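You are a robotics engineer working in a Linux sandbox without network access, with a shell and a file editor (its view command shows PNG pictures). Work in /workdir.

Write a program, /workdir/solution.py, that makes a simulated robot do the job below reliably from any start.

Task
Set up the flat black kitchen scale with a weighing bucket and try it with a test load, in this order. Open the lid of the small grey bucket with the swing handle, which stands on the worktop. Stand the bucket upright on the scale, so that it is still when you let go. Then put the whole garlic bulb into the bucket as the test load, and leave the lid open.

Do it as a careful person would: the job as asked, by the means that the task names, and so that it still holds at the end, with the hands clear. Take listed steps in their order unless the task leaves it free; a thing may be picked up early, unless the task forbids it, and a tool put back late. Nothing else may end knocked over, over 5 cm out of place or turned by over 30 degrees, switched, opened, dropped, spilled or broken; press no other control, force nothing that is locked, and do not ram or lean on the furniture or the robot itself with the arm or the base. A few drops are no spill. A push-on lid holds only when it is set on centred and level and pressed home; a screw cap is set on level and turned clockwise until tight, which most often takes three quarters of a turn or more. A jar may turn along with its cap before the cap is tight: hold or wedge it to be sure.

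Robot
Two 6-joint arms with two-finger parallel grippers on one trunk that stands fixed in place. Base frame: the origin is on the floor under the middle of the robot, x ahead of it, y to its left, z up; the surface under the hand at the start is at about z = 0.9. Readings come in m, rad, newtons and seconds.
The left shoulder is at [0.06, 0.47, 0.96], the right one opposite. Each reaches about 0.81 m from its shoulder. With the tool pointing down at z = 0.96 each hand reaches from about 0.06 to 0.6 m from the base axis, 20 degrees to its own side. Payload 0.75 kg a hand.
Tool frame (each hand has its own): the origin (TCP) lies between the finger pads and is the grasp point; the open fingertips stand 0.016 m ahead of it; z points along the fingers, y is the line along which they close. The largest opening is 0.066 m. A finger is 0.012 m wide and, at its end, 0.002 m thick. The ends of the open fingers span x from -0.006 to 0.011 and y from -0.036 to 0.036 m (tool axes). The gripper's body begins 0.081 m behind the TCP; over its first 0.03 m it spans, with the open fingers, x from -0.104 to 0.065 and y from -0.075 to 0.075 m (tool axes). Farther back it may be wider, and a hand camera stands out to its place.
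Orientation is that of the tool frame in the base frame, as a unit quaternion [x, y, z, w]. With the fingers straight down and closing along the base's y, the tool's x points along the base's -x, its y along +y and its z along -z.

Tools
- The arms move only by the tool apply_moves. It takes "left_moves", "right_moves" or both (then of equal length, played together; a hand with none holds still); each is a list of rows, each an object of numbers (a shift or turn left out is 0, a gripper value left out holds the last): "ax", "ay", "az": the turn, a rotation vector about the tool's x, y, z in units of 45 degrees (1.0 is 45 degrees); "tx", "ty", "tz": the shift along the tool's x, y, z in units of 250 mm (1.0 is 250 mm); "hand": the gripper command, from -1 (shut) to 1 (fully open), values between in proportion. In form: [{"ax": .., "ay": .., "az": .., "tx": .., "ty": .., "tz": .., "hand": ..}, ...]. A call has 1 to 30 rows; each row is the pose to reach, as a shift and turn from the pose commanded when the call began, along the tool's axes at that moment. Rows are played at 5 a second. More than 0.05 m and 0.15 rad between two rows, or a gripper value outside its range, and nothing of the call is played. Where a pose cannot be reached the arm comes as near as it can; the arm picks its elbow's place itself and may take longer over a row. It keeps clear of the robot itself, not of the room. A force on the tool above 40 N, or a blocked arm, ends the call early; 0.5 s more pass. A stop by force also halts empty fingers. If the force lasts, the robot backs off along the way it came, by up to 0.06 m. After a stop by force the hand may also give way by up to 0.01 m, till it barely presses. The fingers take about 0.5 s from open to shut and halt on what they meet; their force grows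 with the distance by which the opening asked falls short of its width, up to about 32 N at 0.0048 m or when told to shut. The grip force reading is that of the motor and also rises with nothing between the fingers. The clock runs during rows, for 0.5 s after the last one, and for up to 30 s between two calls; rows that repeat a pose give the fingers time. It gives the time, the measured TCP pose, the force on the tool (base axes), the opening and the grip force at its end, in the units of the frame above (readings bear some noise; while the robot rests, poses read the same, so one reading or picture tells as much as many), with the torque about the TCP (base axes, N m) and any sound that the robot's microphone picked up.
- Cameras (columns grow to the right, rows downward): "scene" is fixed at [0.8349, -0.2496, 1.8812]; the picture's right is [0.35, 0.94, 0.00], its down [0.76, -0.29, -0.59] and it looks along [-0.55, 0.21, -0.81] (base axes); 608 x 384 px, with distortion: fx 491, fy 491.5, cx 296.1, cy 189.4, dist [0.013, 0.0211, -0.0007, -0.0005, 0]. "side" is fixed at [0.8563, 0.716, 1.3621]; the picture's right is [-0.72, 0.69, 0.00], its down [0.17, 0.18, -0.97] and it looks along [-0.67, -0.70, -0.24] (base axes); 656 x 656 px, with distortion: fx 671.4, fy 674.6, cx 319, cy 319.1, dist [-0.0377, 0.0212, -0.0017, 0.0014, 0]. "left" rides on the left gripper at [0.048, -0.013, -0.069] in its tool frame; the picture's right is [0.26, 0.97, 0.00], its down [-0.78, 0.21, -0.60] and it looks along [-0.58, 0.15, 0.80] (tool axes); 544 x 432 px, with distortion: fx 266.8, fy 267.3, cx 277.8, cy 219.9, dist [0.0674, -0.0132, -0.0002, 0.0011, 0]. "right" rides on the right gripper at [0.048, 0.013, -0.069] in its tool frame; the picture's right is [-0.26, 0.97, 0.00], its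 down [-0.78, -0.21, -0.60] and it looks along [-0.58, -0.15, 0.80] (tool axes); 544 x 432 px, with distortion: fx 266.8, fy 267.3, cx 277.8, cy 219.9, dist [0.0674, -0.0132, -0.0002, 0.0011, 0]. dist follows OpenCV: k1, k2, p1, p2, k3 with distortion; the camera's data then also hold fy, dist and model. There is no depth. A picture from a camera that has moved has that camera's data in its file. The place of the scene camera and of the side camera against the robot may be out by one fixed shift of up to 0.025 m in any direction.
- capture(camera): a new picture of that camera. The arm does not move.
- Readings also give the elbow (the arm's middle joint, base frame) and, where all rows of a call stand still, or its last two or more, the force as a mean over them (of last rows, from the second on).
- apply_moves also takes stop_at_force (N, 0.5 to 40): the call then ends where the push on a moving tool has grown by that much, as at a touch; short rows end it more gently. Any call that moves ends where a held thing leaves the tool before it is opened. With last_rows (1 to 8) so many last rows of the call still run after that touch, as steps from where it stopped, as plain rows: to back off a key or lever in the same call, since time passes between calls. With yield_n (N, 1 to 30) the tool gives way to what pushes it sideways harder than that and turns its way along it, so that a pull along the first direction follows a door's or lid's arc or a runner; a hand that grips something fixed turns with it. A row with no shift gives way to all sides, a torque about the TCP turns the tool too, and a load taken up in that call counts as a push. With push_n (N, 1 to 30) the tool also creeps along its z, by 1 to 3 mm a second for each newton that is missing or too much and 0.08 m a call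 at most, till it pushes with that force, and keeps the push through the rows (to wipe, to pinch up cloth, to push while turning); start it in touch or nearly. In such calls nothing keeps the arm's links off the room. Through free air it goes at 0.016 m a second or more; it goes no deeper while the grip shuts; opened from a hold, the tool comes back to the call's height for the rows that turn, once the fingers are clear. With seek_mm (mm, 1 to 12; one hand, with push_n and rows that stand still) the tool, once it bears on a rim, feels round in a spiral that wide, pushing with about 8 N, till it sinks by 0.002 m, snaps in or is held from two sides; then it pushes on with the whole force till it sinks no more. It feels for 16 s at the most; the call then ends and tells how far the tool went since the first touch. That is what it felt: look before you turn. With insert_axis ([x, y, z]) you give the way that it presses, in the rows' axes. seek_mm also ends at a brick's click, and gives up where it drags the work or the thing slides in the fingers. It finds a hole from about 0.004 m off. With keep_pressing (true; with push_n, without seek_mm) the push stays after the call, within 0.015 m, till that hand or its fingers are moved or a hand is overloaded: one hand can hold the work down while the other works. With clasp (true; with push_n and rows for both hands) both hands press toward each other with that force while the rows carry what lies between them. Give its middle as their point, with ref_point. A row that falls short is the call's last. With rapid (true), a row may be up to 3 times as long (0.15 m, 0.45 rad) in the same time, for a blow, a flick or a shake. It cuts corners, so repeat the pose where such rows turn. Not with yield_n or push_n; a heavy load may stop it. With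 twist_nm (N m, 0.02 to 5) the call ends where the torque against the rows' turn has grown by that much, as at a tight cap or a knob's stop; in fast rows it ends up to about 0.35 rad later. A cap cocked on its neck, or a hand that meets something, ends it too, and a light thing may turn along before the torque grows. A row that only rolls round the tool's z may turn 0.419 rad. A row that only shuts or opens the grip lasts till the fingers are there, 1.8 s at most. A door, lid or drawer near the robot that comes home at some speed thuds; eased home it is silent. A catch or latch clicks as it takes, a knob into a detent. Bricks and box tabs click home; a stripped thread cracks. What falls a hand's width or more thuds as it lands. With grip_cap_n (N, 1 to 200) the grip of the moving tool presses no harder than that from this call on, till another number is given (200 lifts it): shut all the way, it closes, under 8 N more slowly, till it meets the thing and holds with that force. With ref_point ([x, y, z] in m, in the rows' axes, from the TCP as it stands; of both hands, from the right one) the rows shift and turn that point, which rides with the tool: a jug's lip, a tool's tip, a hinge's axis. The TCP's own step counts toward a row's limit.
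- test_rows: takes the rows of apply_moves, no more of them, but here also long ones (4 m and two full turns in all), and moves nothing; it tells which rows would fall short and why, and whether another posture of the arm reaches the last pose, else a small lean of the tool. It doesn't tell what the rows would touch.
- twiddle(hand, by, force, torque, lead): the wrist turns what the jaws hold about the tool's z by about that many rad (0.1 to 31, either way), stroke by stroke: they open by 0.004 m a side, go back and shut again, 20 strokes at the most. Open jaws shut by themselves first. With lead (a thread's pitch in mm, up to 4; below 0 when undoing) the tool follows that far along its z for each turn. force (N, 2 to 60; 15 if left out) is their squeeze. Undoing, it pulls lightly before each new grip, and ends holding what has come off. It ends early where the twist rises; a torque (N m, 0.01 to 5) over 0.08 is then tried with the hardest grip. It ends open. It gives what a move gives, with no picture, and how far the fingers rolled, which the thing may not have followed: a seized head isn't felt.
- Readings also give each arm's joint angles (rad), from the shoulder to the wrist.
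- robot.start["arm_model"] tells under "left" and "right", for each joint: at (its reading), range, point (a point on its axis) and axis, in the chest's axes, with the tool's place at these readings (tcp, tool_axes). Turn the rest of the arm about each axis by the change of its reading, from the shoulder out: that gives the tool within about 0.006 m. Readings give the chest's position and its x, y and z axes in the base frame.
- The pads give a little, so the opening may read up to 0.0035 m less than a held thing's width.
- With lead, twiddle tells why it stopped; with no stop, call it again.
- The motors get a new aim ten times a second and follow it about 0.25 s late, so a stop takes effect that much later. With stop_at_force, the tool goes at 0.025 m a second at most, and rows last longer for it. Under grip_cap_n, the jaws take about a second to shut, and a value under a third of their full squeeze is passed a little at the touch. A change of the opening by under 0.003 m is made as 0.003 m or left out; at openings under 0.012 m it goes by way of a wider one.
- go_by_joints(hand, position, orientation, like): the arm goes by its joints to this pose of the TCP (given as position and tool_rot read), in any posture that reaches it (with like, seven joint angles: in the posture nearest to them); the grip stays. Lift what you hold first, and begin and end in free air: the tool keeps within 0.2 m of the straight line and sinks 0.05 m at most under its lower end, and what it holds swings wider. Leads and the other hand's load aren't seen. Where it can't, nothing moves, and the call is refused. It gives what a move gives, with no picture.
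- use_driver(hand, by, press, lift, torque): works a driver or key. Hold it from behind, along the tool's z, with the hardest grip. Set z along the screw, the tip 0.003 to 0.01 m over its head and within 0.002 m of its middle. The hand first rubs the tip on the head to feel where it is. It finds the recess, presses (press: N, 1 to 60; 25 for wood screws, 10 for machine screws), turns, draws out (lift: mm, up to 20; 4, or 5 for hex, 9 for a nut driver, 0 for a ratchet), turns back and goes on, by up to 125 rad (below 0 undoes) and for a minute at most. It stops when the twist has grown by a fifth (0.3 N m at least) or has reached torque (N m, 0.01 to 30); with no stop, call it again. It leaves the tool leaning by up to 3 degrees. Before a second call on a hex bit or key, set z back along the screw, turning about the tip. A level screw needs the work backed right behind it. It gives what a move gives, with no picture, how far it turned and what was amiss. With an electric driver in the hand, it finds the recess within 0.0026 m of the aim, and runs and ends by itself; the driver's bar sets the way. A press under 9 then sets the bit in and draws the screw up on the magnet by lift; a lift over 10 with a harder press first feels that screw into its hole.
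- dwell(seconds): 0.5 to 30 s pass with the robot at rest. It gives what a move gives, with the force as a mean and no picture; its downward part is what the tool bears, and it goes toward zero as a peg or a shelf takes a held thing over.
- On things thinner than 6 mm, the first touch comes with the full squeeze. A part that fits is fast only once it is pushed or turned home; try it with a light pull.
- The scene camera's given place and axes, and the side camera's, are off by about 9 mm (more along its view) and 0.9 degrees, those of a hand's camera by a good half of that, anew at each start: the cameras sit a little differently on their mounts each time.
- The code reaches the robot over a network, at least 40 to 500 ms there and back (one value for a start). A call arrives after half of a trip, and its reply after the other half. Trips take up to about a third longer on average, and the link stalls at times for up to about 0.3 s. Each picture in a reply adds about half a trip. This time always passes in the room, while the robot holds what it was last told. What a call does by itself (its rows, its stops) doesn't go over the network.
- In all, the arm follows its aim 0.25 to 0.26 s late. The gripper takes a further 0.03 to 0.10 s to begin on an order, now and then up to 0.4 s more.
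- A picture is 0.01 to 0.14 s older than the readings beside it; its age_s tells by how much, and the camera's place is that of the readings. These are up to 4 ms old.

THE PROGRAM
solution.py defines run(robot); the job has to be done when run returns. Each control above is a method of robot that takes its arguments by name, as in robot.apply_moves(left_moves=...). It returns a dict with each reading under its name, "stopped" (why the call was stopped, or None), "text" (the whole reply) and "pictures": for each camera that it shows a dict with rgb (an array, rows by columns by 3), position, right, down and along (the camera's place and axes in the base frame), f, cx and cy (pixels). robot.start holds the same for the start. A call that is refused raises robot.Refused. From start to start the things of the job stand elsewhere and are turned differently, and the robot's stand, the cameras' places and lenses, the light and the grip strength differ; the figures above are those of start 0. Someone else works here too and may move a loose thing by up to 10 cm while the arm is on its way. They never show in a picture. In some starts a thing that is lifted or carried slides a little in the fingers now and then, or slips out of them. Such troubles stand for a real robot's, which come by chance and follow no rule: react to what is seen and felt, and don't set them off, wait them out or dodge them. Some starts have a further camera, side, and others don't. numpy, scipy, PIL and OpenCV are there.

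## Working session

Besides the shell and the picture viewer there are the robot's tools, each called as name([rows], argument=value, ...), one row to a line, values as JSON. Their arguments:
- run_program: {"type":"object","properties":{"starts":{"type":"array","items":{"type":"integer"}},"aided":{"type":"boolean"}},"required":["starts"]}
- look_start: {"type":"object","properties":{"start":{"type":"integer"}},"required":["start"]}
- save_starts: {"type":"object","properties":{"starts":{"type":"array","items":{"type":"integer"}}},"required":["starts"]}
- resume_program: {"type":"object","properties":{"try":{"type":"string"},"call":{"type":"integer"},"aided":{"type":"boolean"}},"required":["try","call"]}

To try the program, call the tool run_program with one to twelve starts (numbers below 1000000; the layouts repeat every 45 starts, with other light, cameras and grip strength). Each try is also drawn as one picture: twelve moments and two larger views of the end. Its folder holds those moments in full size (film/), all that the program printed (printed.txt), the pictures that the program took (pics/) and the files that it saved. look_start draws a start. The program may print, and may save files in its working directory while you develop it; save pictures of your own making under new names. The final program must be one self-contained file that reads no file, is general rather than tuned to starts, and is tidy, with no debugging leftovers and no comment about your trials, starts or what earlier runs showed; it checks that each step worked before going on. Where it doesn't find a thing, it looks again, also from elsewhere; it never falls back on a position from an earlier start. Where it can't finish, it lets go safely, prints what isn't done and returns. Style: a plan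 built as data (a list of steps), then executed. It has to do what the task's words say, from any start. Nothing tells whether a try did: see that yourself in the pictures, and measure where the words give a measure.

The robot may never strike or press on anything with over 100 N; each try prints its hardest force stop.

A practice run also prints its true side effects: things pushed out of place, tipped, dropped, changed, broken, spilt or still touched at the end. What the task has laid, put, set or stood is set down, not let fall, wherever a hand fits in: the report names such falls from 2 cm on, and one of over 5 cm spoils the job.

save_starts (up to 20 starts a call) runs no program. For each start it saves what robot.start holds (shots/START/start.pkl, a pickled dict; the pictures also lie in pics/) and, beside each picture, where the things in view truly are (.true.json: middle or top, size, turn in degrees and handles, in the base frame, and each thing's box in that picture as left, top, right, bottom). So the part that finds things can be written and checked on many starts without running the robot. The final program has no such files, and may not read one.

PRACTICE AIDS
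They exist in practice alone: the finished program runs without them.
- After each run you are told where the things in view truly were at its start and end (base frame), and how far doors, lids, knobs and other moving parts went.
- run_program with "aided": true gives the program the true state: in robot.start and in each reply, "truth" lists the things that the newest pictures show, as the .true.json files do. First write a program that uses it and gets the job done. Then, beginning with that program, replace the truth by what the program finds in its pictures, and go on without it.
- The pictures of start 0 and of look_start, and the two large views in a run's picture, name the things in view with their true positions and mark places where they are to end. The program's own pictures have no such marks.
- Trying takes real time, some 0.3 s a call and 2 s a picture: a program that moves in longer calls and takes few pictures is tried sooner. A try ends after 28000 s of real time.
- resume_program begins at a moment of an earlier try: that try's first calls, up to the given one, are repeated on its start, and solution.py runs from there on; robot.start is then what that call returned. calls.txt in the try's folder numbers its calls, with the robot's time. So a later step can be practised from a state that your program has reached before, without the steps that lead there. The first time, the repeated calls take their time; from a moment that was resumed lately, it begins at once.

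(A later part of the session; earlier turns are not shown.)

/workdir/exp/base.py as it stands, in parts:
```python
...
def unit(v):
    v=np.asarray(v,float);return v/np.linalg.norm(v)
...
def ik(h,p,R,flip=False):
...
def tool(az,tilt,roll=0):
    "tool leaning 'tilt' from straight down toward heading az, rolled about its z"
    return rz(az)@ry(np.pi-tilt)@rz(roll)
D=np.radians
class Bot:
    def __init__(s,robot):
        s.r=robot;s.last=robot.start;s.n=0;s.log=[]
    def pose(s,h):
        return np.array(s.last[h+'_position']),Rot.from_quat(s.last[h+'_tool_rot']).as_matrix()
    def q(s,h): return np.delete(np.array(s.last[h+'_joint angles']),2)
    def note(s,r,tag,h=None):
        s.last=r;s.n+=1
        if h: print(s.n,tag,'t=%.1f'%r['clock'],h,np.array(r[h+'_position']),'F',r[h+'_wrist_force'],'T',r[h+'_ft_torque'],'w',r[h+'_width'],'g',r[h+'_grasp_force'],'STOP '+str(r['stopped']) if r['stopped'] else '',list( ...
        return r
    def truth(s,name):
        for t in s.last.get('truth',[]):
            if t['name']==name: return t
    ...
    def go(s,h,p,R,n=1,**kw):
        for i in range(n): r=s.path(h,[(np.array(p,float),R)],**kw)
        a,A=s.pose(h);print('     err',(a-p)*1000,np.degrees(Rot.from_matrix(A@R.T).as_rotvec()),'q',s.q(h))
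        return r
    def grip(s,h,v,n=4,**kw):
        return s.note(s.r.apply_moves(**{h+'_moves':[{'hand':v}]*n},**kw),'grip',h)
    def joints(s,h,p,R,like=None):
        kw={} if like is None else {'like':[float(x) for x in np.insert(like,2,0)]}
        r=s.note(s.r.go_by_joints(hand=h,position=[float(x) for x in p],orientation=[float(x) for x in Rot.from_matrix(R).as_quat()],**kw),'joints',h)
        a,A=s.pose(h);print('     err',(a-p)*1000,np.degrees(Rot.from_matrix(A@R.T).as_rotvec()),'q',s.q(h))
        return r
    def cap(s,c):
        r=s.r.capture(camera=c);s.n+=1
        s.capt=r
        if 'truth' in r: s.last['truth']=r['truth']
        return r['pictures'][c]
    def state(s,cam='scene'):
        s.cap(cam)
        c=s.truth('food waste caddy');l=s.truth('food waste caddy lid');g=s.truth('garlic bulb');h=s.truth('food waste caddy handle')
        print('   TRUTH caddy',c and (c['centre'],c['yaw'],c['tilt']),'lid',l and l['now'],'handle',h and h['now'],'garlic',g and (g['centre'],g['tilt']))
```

View /workdir/runs/003_start6/film.png

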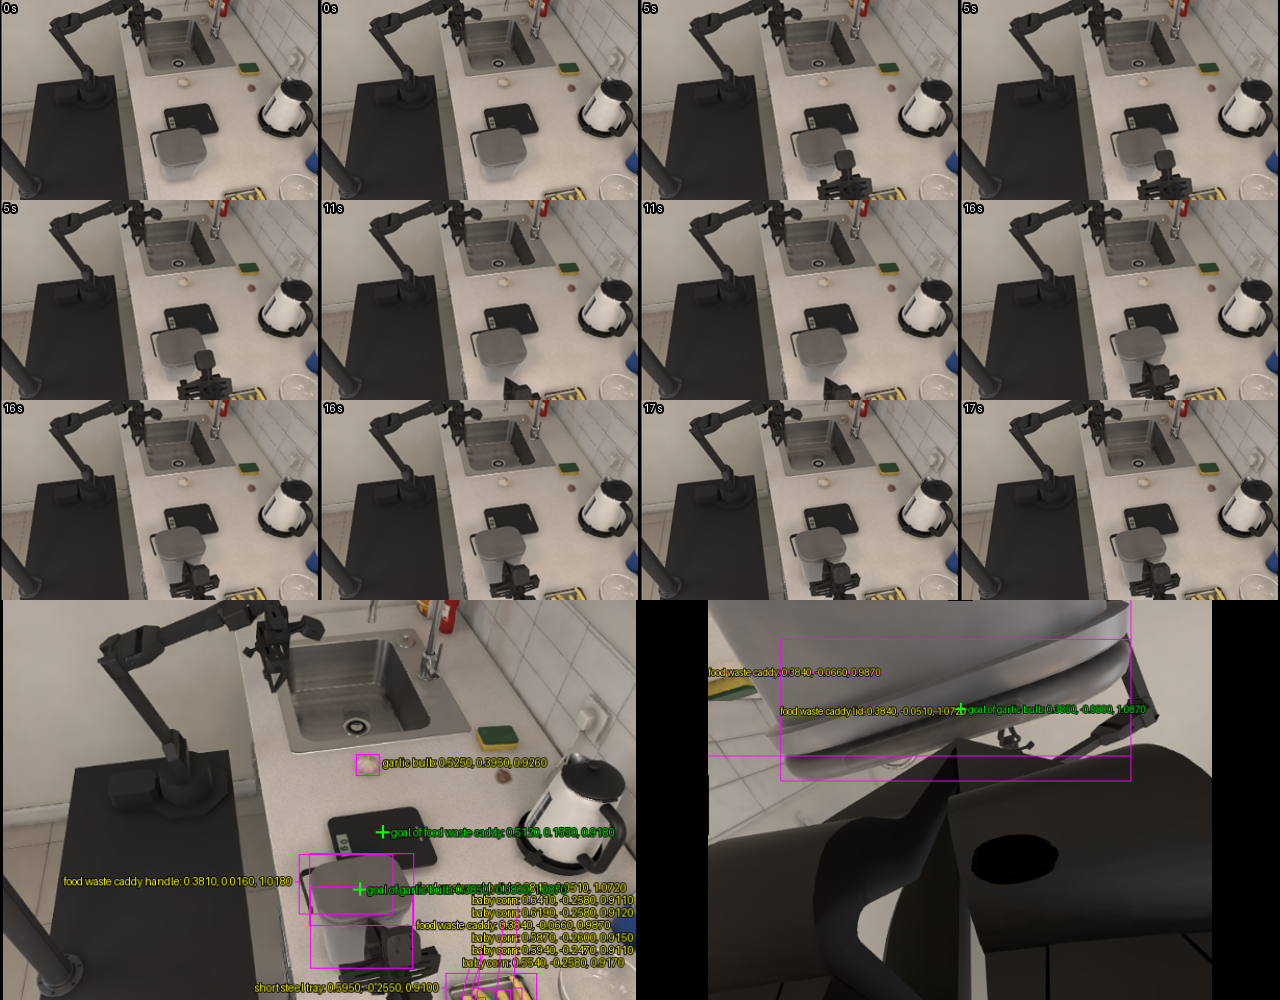

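```bash
cd /workdir; cat > tools/mont.py <<'E'
import sys,cv2,numpy as np
# usage: mont.py out cols width files...  (file may have :x0,y0,x1,y1 crop)
out,cols,w=sys.argv[1],int(sys.argv[2]),int(sys.argv[3]);ims=[]
for f in sys.argv[4:]:
    c=None
    if ':' in f: f,c=f.split(':');c=list(map(int,c.split(',')))
    im=cv2.imread(f)
    if c: im=im[c[1]:c[3],c[0]:c[2]]
    im=cv2.resize(im,(w,int(im.shape[0]*w/im.shape[1])),interpolation=cv2.INTER_AREA if w<im.shape[1] else cv2.INTER_CUBIC)
    cv2.putText(im,f.split('/')[-1][:-4],(4,14),0,0.45,(0,255,0),1);ims.append(im)
rows=[]
for i in range(0,len(ims),cols):
    r=ims[i:i+cols];H=max(x.shape[0] for x in r)
    r=[cv2.copyMakeBorder(x,0,H-x.shape[0],0,0,0) for x in r]
    r=np.hstack(r);rows.append(cv2.copyMakeBorder(r,0,0,0,cols*w-r.shape[1],0))
cv2.imwrite(out,np.vstack(rows))
E
P=runs/003_start6/pics; python tools/mont.py view/a.png 3 500 $P/002_right.png $P/006_right.png $P/009_right.png $P/016_right.png $P/017_side.png:60,150,460,550 $P/028_side.png:60,150,460,550
```

```text
(no output)
```

View /workdir/view/a.png

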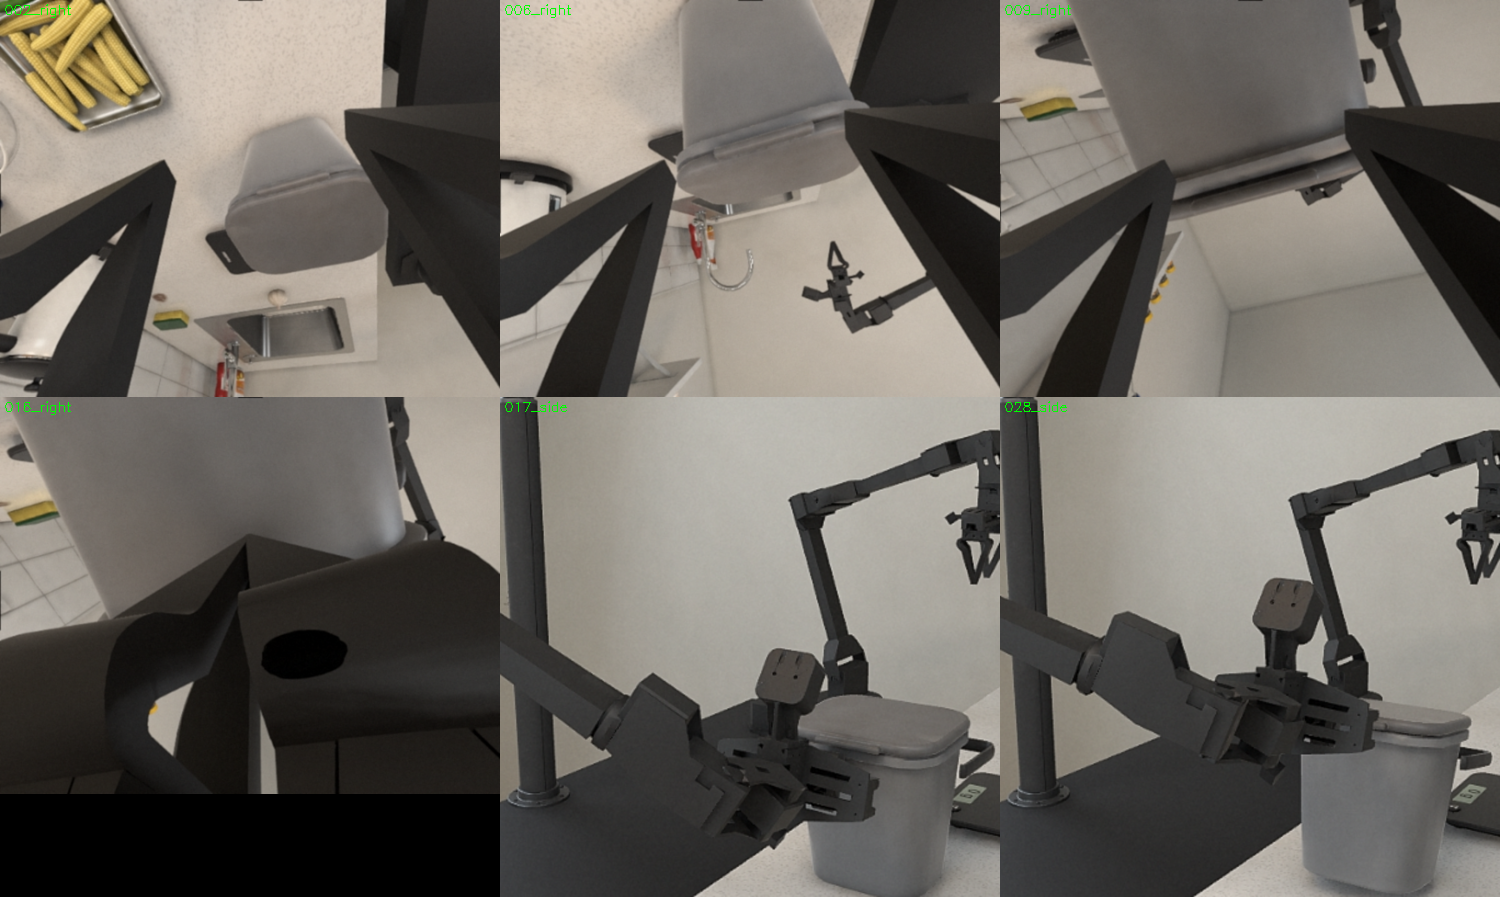

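```bash
cd /workdir; python - <<'E'
s=open('exp/base.py').read()
s=s.replace("        if h: print(s.n,tag,","        if h and (s.verbose or r['stopped'] or tag=='grip'): print(s.n,tag,")
s=s.replace("s.n=0;s.log=[]","s.n=0;s.verbose=False")
s=s.replace("a,A=s.pose(h);print('     err',(a-p)*1000,np.degrees(Rot.from_matrix(A@R.T).as_rotvec()),'q',s.q(h))","a,A=s.pose(h);s.verbose and print('     err',(a-p)*1000,np.degrees(Rot.from_matrix(A@R.T).as_rotvec()),'q',s.q(h))")
s=s.replace("print('   TRUTH caddy',","print(s.n,'TRUTH caddy',")
open('exp/base.py','w').write(s)
E
cat > exp/e2.py <<'E'
def run(robot):
    b=Bot(robot);h='right'
    lid=b.truth('food waste caddy lid');c=np.array(lid['centre']);tab=np.array(lid['handles'][0]);piv=np.array(lid['pivot']);ax=np.array(lid['axis'])
    f=unit((tab-c)*[1,1,0]);az=np.arctan2(-f[1],-f[0])
    R=tool(az+D(10),D(85),D(-90))
    print(ik(h,tab+f*0.06,R),ik(h,tab+f*0.06,R,True))
    b.verbose=True
    b.joints(h,tab+f*0.06+[0,0,0.03],R,like=ik(h,tab+f*0.06,R))
    b.verbose=False
    b.go(h,tab+f*0.05,R,n=2);b.cap(h);b.cap('side')
    b.go(h,tab+f*0.014,R,n=3,hand=-0.2);print(b.pose(h)[0],tab);b.cap(h);b.state('side')
    b.grip(h,-1);b.state('side');b.cap(h)
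    p0,R0=b.pose(h)
    for k in range(1,6):
        Q=Rot.from_rotvec(ax*D(3*k)).as_matrix()
        b.go(h,piv+Q@(p0-piv),Q@R0);print(b.pose(h)[0],b.last[h+'_width'],b.last[h+'_wrist_force']);b.state('side')
    print(b.last['text'][-300:])
E
cat exp/base.py exp/e2.py > solution.py
```

```text
(no output)
```

run_program(starts=[20], aided=true)

```text
start 20: the program ran to its end; ended at 18 s after 23 calls; force stops 0; side effects: none; picture: runs/004_start20/film.png
truly, at the start (base frame, m): food waste caddy lid middle [0.417, -0.207, 1.065], turned to -0.0 degrees (shut 0.0, open 108.0); food waste caddy middle [0.418, -0.207, 0.979], turned -84.0 degrees; kitchen scale pan top [0.512, 0.105, 0.918], turned -90.0 degrees; garlic bulb middle [0.311, 0.217, 0.926], turned -138.0 degrees; dish brush middle [0.378, -0.55, 0.92], turned -90.0 degrees; green bean middle [0.536, -0.457, 0.908], turned 88.0 degrees; green bean middle [0.556, -0.432, 0.929], turned 22.0 degrees; green bean middle [0.561, -0.473, 0.924], turned -152.0 degrees; green bean middle [0.547, -0.463, 0.908], turned -92.0 degrees; green bean middle [0.579, -0.449, 0.933], turned 24.0 degrees; food waste caddy handle middle [0.492, -0.2, 1.025], turned to -94.0 degrees (shut -94.0, open 94.0); green bean middle [0.573, -0.493, 0.921], turned 16.0 degrees; green bean middle [0.573, -0.501, 0.92], turned 18.0 degrees; green bean middle [0.565, -0.457, 0.915], turned 126.0 degrees; green bean middle [0.56, -0.454, 0.908], turned 97.0 degrees; green bean middle [0.58, -0.482, 0.93], turned -139.0 degrees
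truly, at the end (base frame, m): food waste caddy lid middle [0.428, -0.205, 1.065], turned to -0.0 degrees (shut 0.0, open 108.0); food waste caddy middle [0.429, -0.205, 0.979], turned -84.0 degrees; kitchen scale pan top [0.512, 0.105, 0.918], turned -90.0 degrees; garlic bulb middle [0.311, 0.217, 0.926], turned -138.0 degrees; food waste caddy handle middle [0.504, -0.198, 1.025], turned to -94.0 degrees (shut -94.0, open 94.0); baby corn middle [0.541, -0.311, 0.911], turned -85.0 degrees; baby corn middle [0.554, -0.308, 0.917], turned -84.0 degrees; baby corn middle [0.567, -0.294, 0.91], turned -62.0 degrees; baby corn middle [0.57, -0.328, 0.925], turned 19.0 degrees; kitchen scale tare button middle [0.408, 0.05, 0.919], slid to -0.0 (shut 0.0, open 0.002); baby corn middle [0.578, -0.344, 0.922], turned 12.0 degrees; baby corn middle [0.594, -0.297, 0.911], turned -64.0 degrees; baby corn middle [0.587, -0.31, 0.915], turned 115.0 degrees; short steel tray middle [0.595, -0.305, 0.91], turned -90.0 degrees; baby corn middle [0.619, -0.308, 0.912], turned -88.0 degrees; green bean middle [0.556, -0.432, 0.929], turned 22.0 degrees
truly, parts that move: food waste caddy lid turns from 0 (shut) to 108 (open) degrees: -0 at the start, -0 to -0 on the way, -0 at the end; food waste caddy handle turns from -94 (shut) to 94 (open) degrees: -94 at the start, -94 to -94 on the way, -94 at the end; kitchen scale tare button slides from 0 (shut) to 2 (open) mm: -0 at the start, -0 to -0 on the way, -0 at the end
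[ 1.411  -0.334   2.5589 -1.7779  1.1699  0.6768] [ 1.411  -0.334   2.5589  1.3637 -1.1699 -2.4648]
1 joints t=2.8 right [ 0.2839 -0.2204  1.0865] F [1.1, 13.4, -0.2] T [0.04, -0.03, -0.32] w 0.066 g 0.1  [] 
     err [ 1.5616  0.9639 -6.5   ] [-0.9918  0.7038 -0.8013] q [ 1.408 -0.386  2.494 -1.705  1.154  0.529]
[ 0.3293 -0.2146  1.0635] [ 0.342 -0.215  1.063]
10 TRUTH caddy ([0.418, -0.207, 0.979], -84.0, 0) lid -0.0 handle -94.0 garlic ([0.311, 0.217, 0.926], 0)
11 grip t=11.0 right [ 0.3291 -0.2143  1.0636] F [1.3, -2.8, -0.4] T [-0.04, -0.1, 0.07] w 0.0 g 24.8  [] 
12 TRUTH caddy ([0.429, -0.205, 0.979], -84.0, 0) lid -0.0 handle -94.0 garlic ([0.311, 0.217, 0.926], 0)
[ 0.3293 -0.2133  1.0631] 0.0 [-2.4, 1.7, -10.3]
15 TRUTH caddy ([0.429, -0.205, 0.979], -84.0, 0) lid -0.0 handle -94.0 garlic ([0.311, 0.217, 0.926], 0)
[ 0.3304 -0.2142  1.0798] 0.0 [-1.1, 0.9, -10.3]
17 TRUTH caddy ([0.429, -0.205, 0.979], -84.0, 0) lid -0.0 handle -94.0 garlic ([0.311, 0.217, 0.926], 0)
[ 0.331  -0.2143  1.0879] 0.0 [-1.9, 2.3, -9.8]
19 TRUTH caddy ([0.429, -0.205, 0.979], -84.0, 0) lid -0.0 handle -94.0 garlic ([0.311, 0.217, 0.926], 0)
[ 0.3338 -0.2144  1.0968] 0.0 [-1.5, 2.1, -8.6]
21 TRUTH caddy ([0.429, -0.205, 0.979], -84.0, 0) lid -0.0 handle -94.0 garlic ([0.311, 0.217, 0.926], 0)
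[ 0.3365 -0.2135  1.1041] 0.0 [-1.1, 1.6, -7.8]
23 TRUTH caddy ([0.429, -0.205, 0.979], -84.0, 0) lid -0.0 handle -94.0 garlic ([0.311, 0.217, 0.926], 0)

right_grasp_force: 24.8
right_joint angles: [1.124, -0.403, 0.0, 2.267, -1.363, 0.789, 0.119]
right_elbow: [0.033, -0.5271, 1.259]
right joints allow a turn about the tool's z of: [2.793, -3.142]
chest position: [-0.0001, 0.0002, 0.96]
chest axes: [[1.0, 0.0, 0.0], [0.0, 1.0, 0.0], [0.0, 0.0, 1.0]]
```

```bash
cd /workdir; P=runs/004_start20/pics; ls $P/*.png | xargs -n1 basename | tr '\n' ' '; python tools/mont.py view/a.png 3 500 $(ls $P/*right.png | tail -3) $(ls $P/*side.png | sed -n 2,4p | sed 's/$/:180,240,480,480/')
```

```text
000_left.png 000_right.png 000_scene.png 000_side.png 004_right.png 005_side.png 010_right.png 011_side.png 014_side.png 015_right.png 017_side.png 019_side.png 021_side.png 024_side.png 026_side.png 
```

View /workdir/view/a.png

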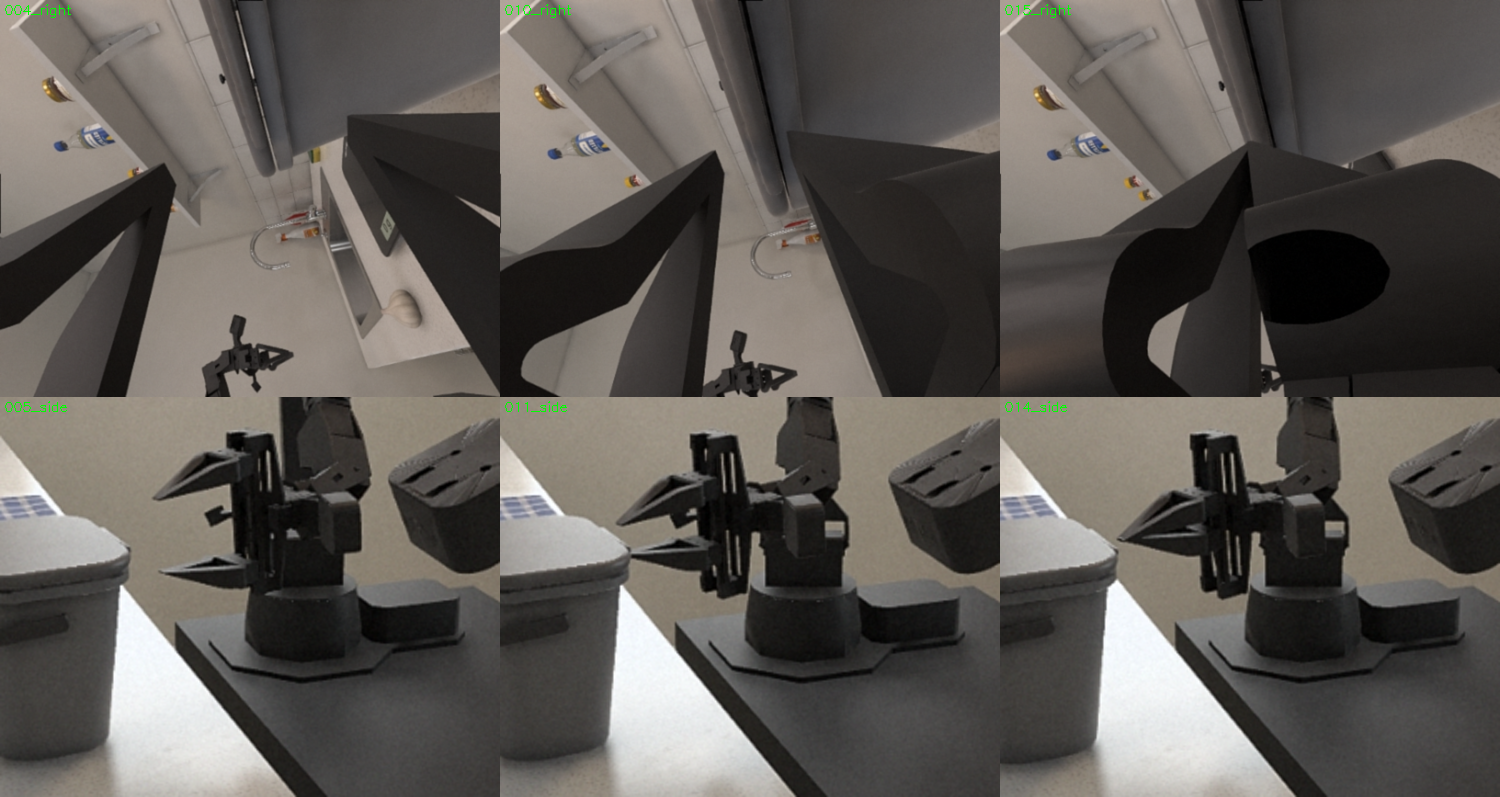

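```bash
cd /workdir; python - <<'E'
exec(open('/workdir/exp/base.py').read())
ims=[]
for s in range(35):
    d=pickle.load(open(f'/workdir/shots/{s}/start.pkl','rb'))
    o=[]
    for h in('left','right'):
        p=d['pictures'][h];R=Rot.from_quat(d[h+'_tool_rot']).as_matrix()
        o+=[R.T@(p['position']-d[h+'_position'])*1000,R.T@p['along']]
    if s<12: print(s,np.round(o[0]),np.round(o[1],2),np.round(o[2]),np.round(o[3],2),p['f'],p['cx'],p['cy'],p['dist'][:2],p['rgb'].shape)
    if s<10:
        ims+=[cv2.resize(d['pictures'][h]['rgb'][:,:,::-1],(340,270),interpolation=cv2.INTER_AREA) for h in('left','right')]
cv2.imwrite('view/a.png',np.vstack([np.hstack(ims[i:i+4]) for i in range(0,20,4)]))
E
```

```text
0 [ 47. -12. -71.] [-0.58  0.15  0.8 ] [ 48.  14. -70.] [-0.58 -0.16  0.8 ] 266.8 277.8 219.9 [ 0.0674 -0.0132] (432, 544, 3)
1 [ 47. -12. -71.] [-0.58  0.15  0.8 ] [ 49.  14. -70.] [-0.58 -0.15  0.8 ] 266.8 277.8 219.9 [ 0.0674 -0.0132] (432, 544, 3)
2 [ 47. -12. -71.] [-0.58  0.15  0.8 ] [ 49.  14. -70.] [-0.58 -0.15  0.8 ] 266.8 277.8 219.9 [ 0.0674 -0.0132] (432, 544, 3)
3 [ 47. -12. -71.] [-0.58  0.15  0.8 ] [ 48.  14. -70.] [-0.58 -0.15  0.8 ] 266.8 277.8 219.9 [ 0.0674 -0.0132] (432, 544, 3)
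4 [ 47. -12. -71.] [-0.58  0.15  0.8 ] [ 49.  14. -70.] [-0.58 -0.15  0.8 ] 266.8 277.8 219.9 [ 0.0674 -0.0132] (432, 544, 3)
5 [ 47. -12. -71.] [-0.58  0.15  0.8 ] [ 49.  14. -70.] [-0.58 -0.15  0.8 ] 266.8 277.8 219.9 [ 0.0674 -0.0132] (432, 544, 3)
6 [ 47. -12. -71.] [-0.58  0.15  0.8 ] [ 48.  14. -70.] [-0.58 -0.15  0.8 ] 266.8 277.8 219.9 [ 0.0674 -0.0132] (432, 544, 3)
7 [ 47. -12. -71.] [-0.58  0.15  0.8 ] [ 49.  14. -70.] [-0.58 -0.15  0.8 ] 266.8 277.8 219.9 [ 0.0674 -0.0132] (432, 544, 3)
8 [ 47. -12. -71.] [-0.58  0.15  0.8 ] [ 48.  14. -70.] [-0.58 -0.15  0.8 ] 266.8 277.8 219.9 [ 0.0674 -0.0132] (432, 544, 3)
9 [ 47. -12. -71.] [-0.58  0.15  0.8 ] [ 49.  14. -70.] [-0.58 -0.15  0.8 ] 266.8 277.8 219.9 [ 0.0674 -0.0132] (432, 544, 3)
10 [ 47. -12. -71.] [-0.58  0.15  0.8 ] [ 49.  14. -70.] [-0.58 -0.15  0.8 ] 266.8 277.8 219.9 [ 0.0674 -0.0132] (432, 544, 3)
11 [ 47. -12. -71.] [-0.58  0.15  0.8 ] [ 49.  14. -70.] [-0.58 -0.15  0.8 ] 266.8 277.8 219.9 [ 0.0674 -0.0132] (432, 544, 3)
```

View /workdir/view/a.png

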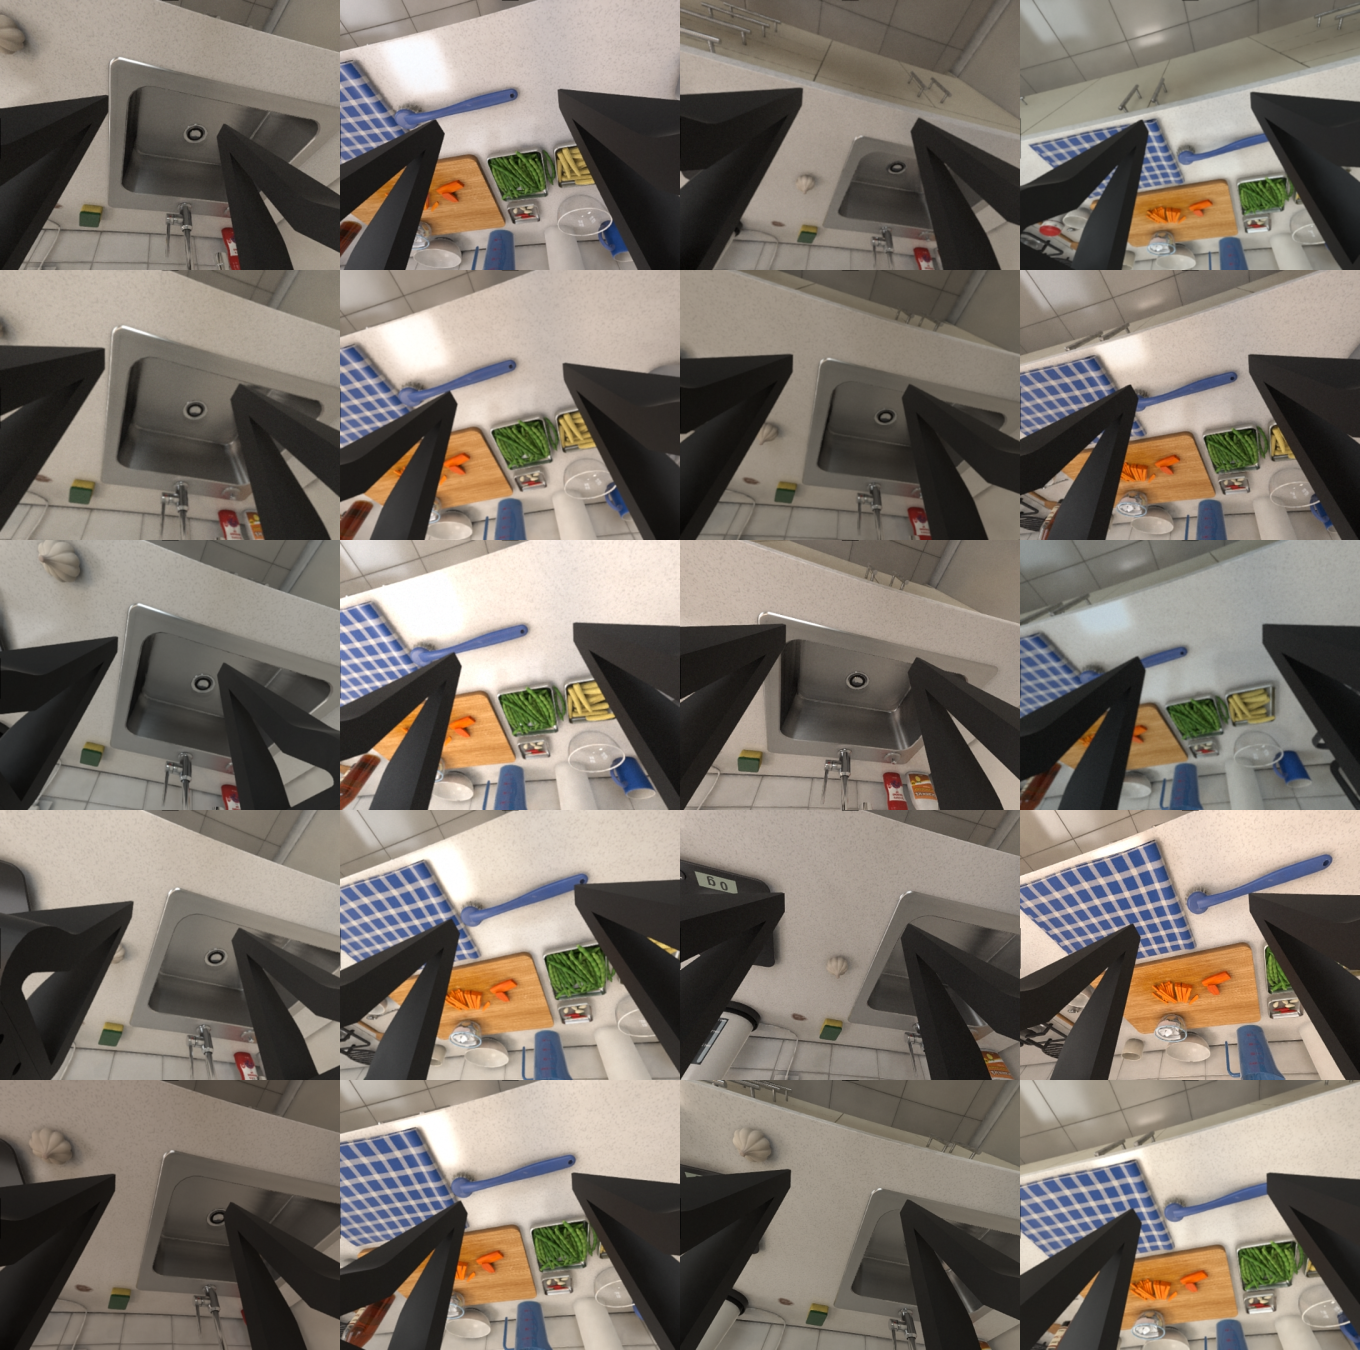

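```bash
cd /workdir; python - <<'E'
import cv2,numpy as np
def grid(f,c,k,g=1.0):
    im=cv2.imread(f)[c[1]:c[3],c[0]:c[2]];im=(255*(im/255.)**g).astype(np.uint8)
    im=cv2.resize(im,None,fx=k,fy=k,interpolation=cv2.INTER_CUBIC);return im
a=grid('runs/003_start6/pics/006_right.png',(150,60,430,260),3,0.7)
b=grid('runs/003_start6/pics/009_right.png',(150,100,430,300),3,0.6)
c=grid('shots/24/pics/000_side.png',(0,0,656,656),1)
import json
T={t['name']:t for t in json.load(open('shots/24/pics/000_side.true.json'))['things']};x=T['food waste caddy']['box'];print(x)
c=grid('shots/24/pics/000_side.png',(x[0]-20,x[1]-35,x[0]+190,x[1]+115),4,0.8)
T={t['name']:t for t in json.load(open('shots/6/pics/000_side.true.json'))['things']};x=T['food waste caddy']['box'];print(x)
d=grid('shots/6/pics/000_side.png',(x[0]-20,x[1]-35,x[0]+190,x[1]+115),4,0.8)
cv2.imwrite('view/a.png',np.vstack([np.hstack([a,b]),np.hstack([c,d])]))
E
```

```text
[308, 430, 417, 551]
[293, 417, 434, 553]
```

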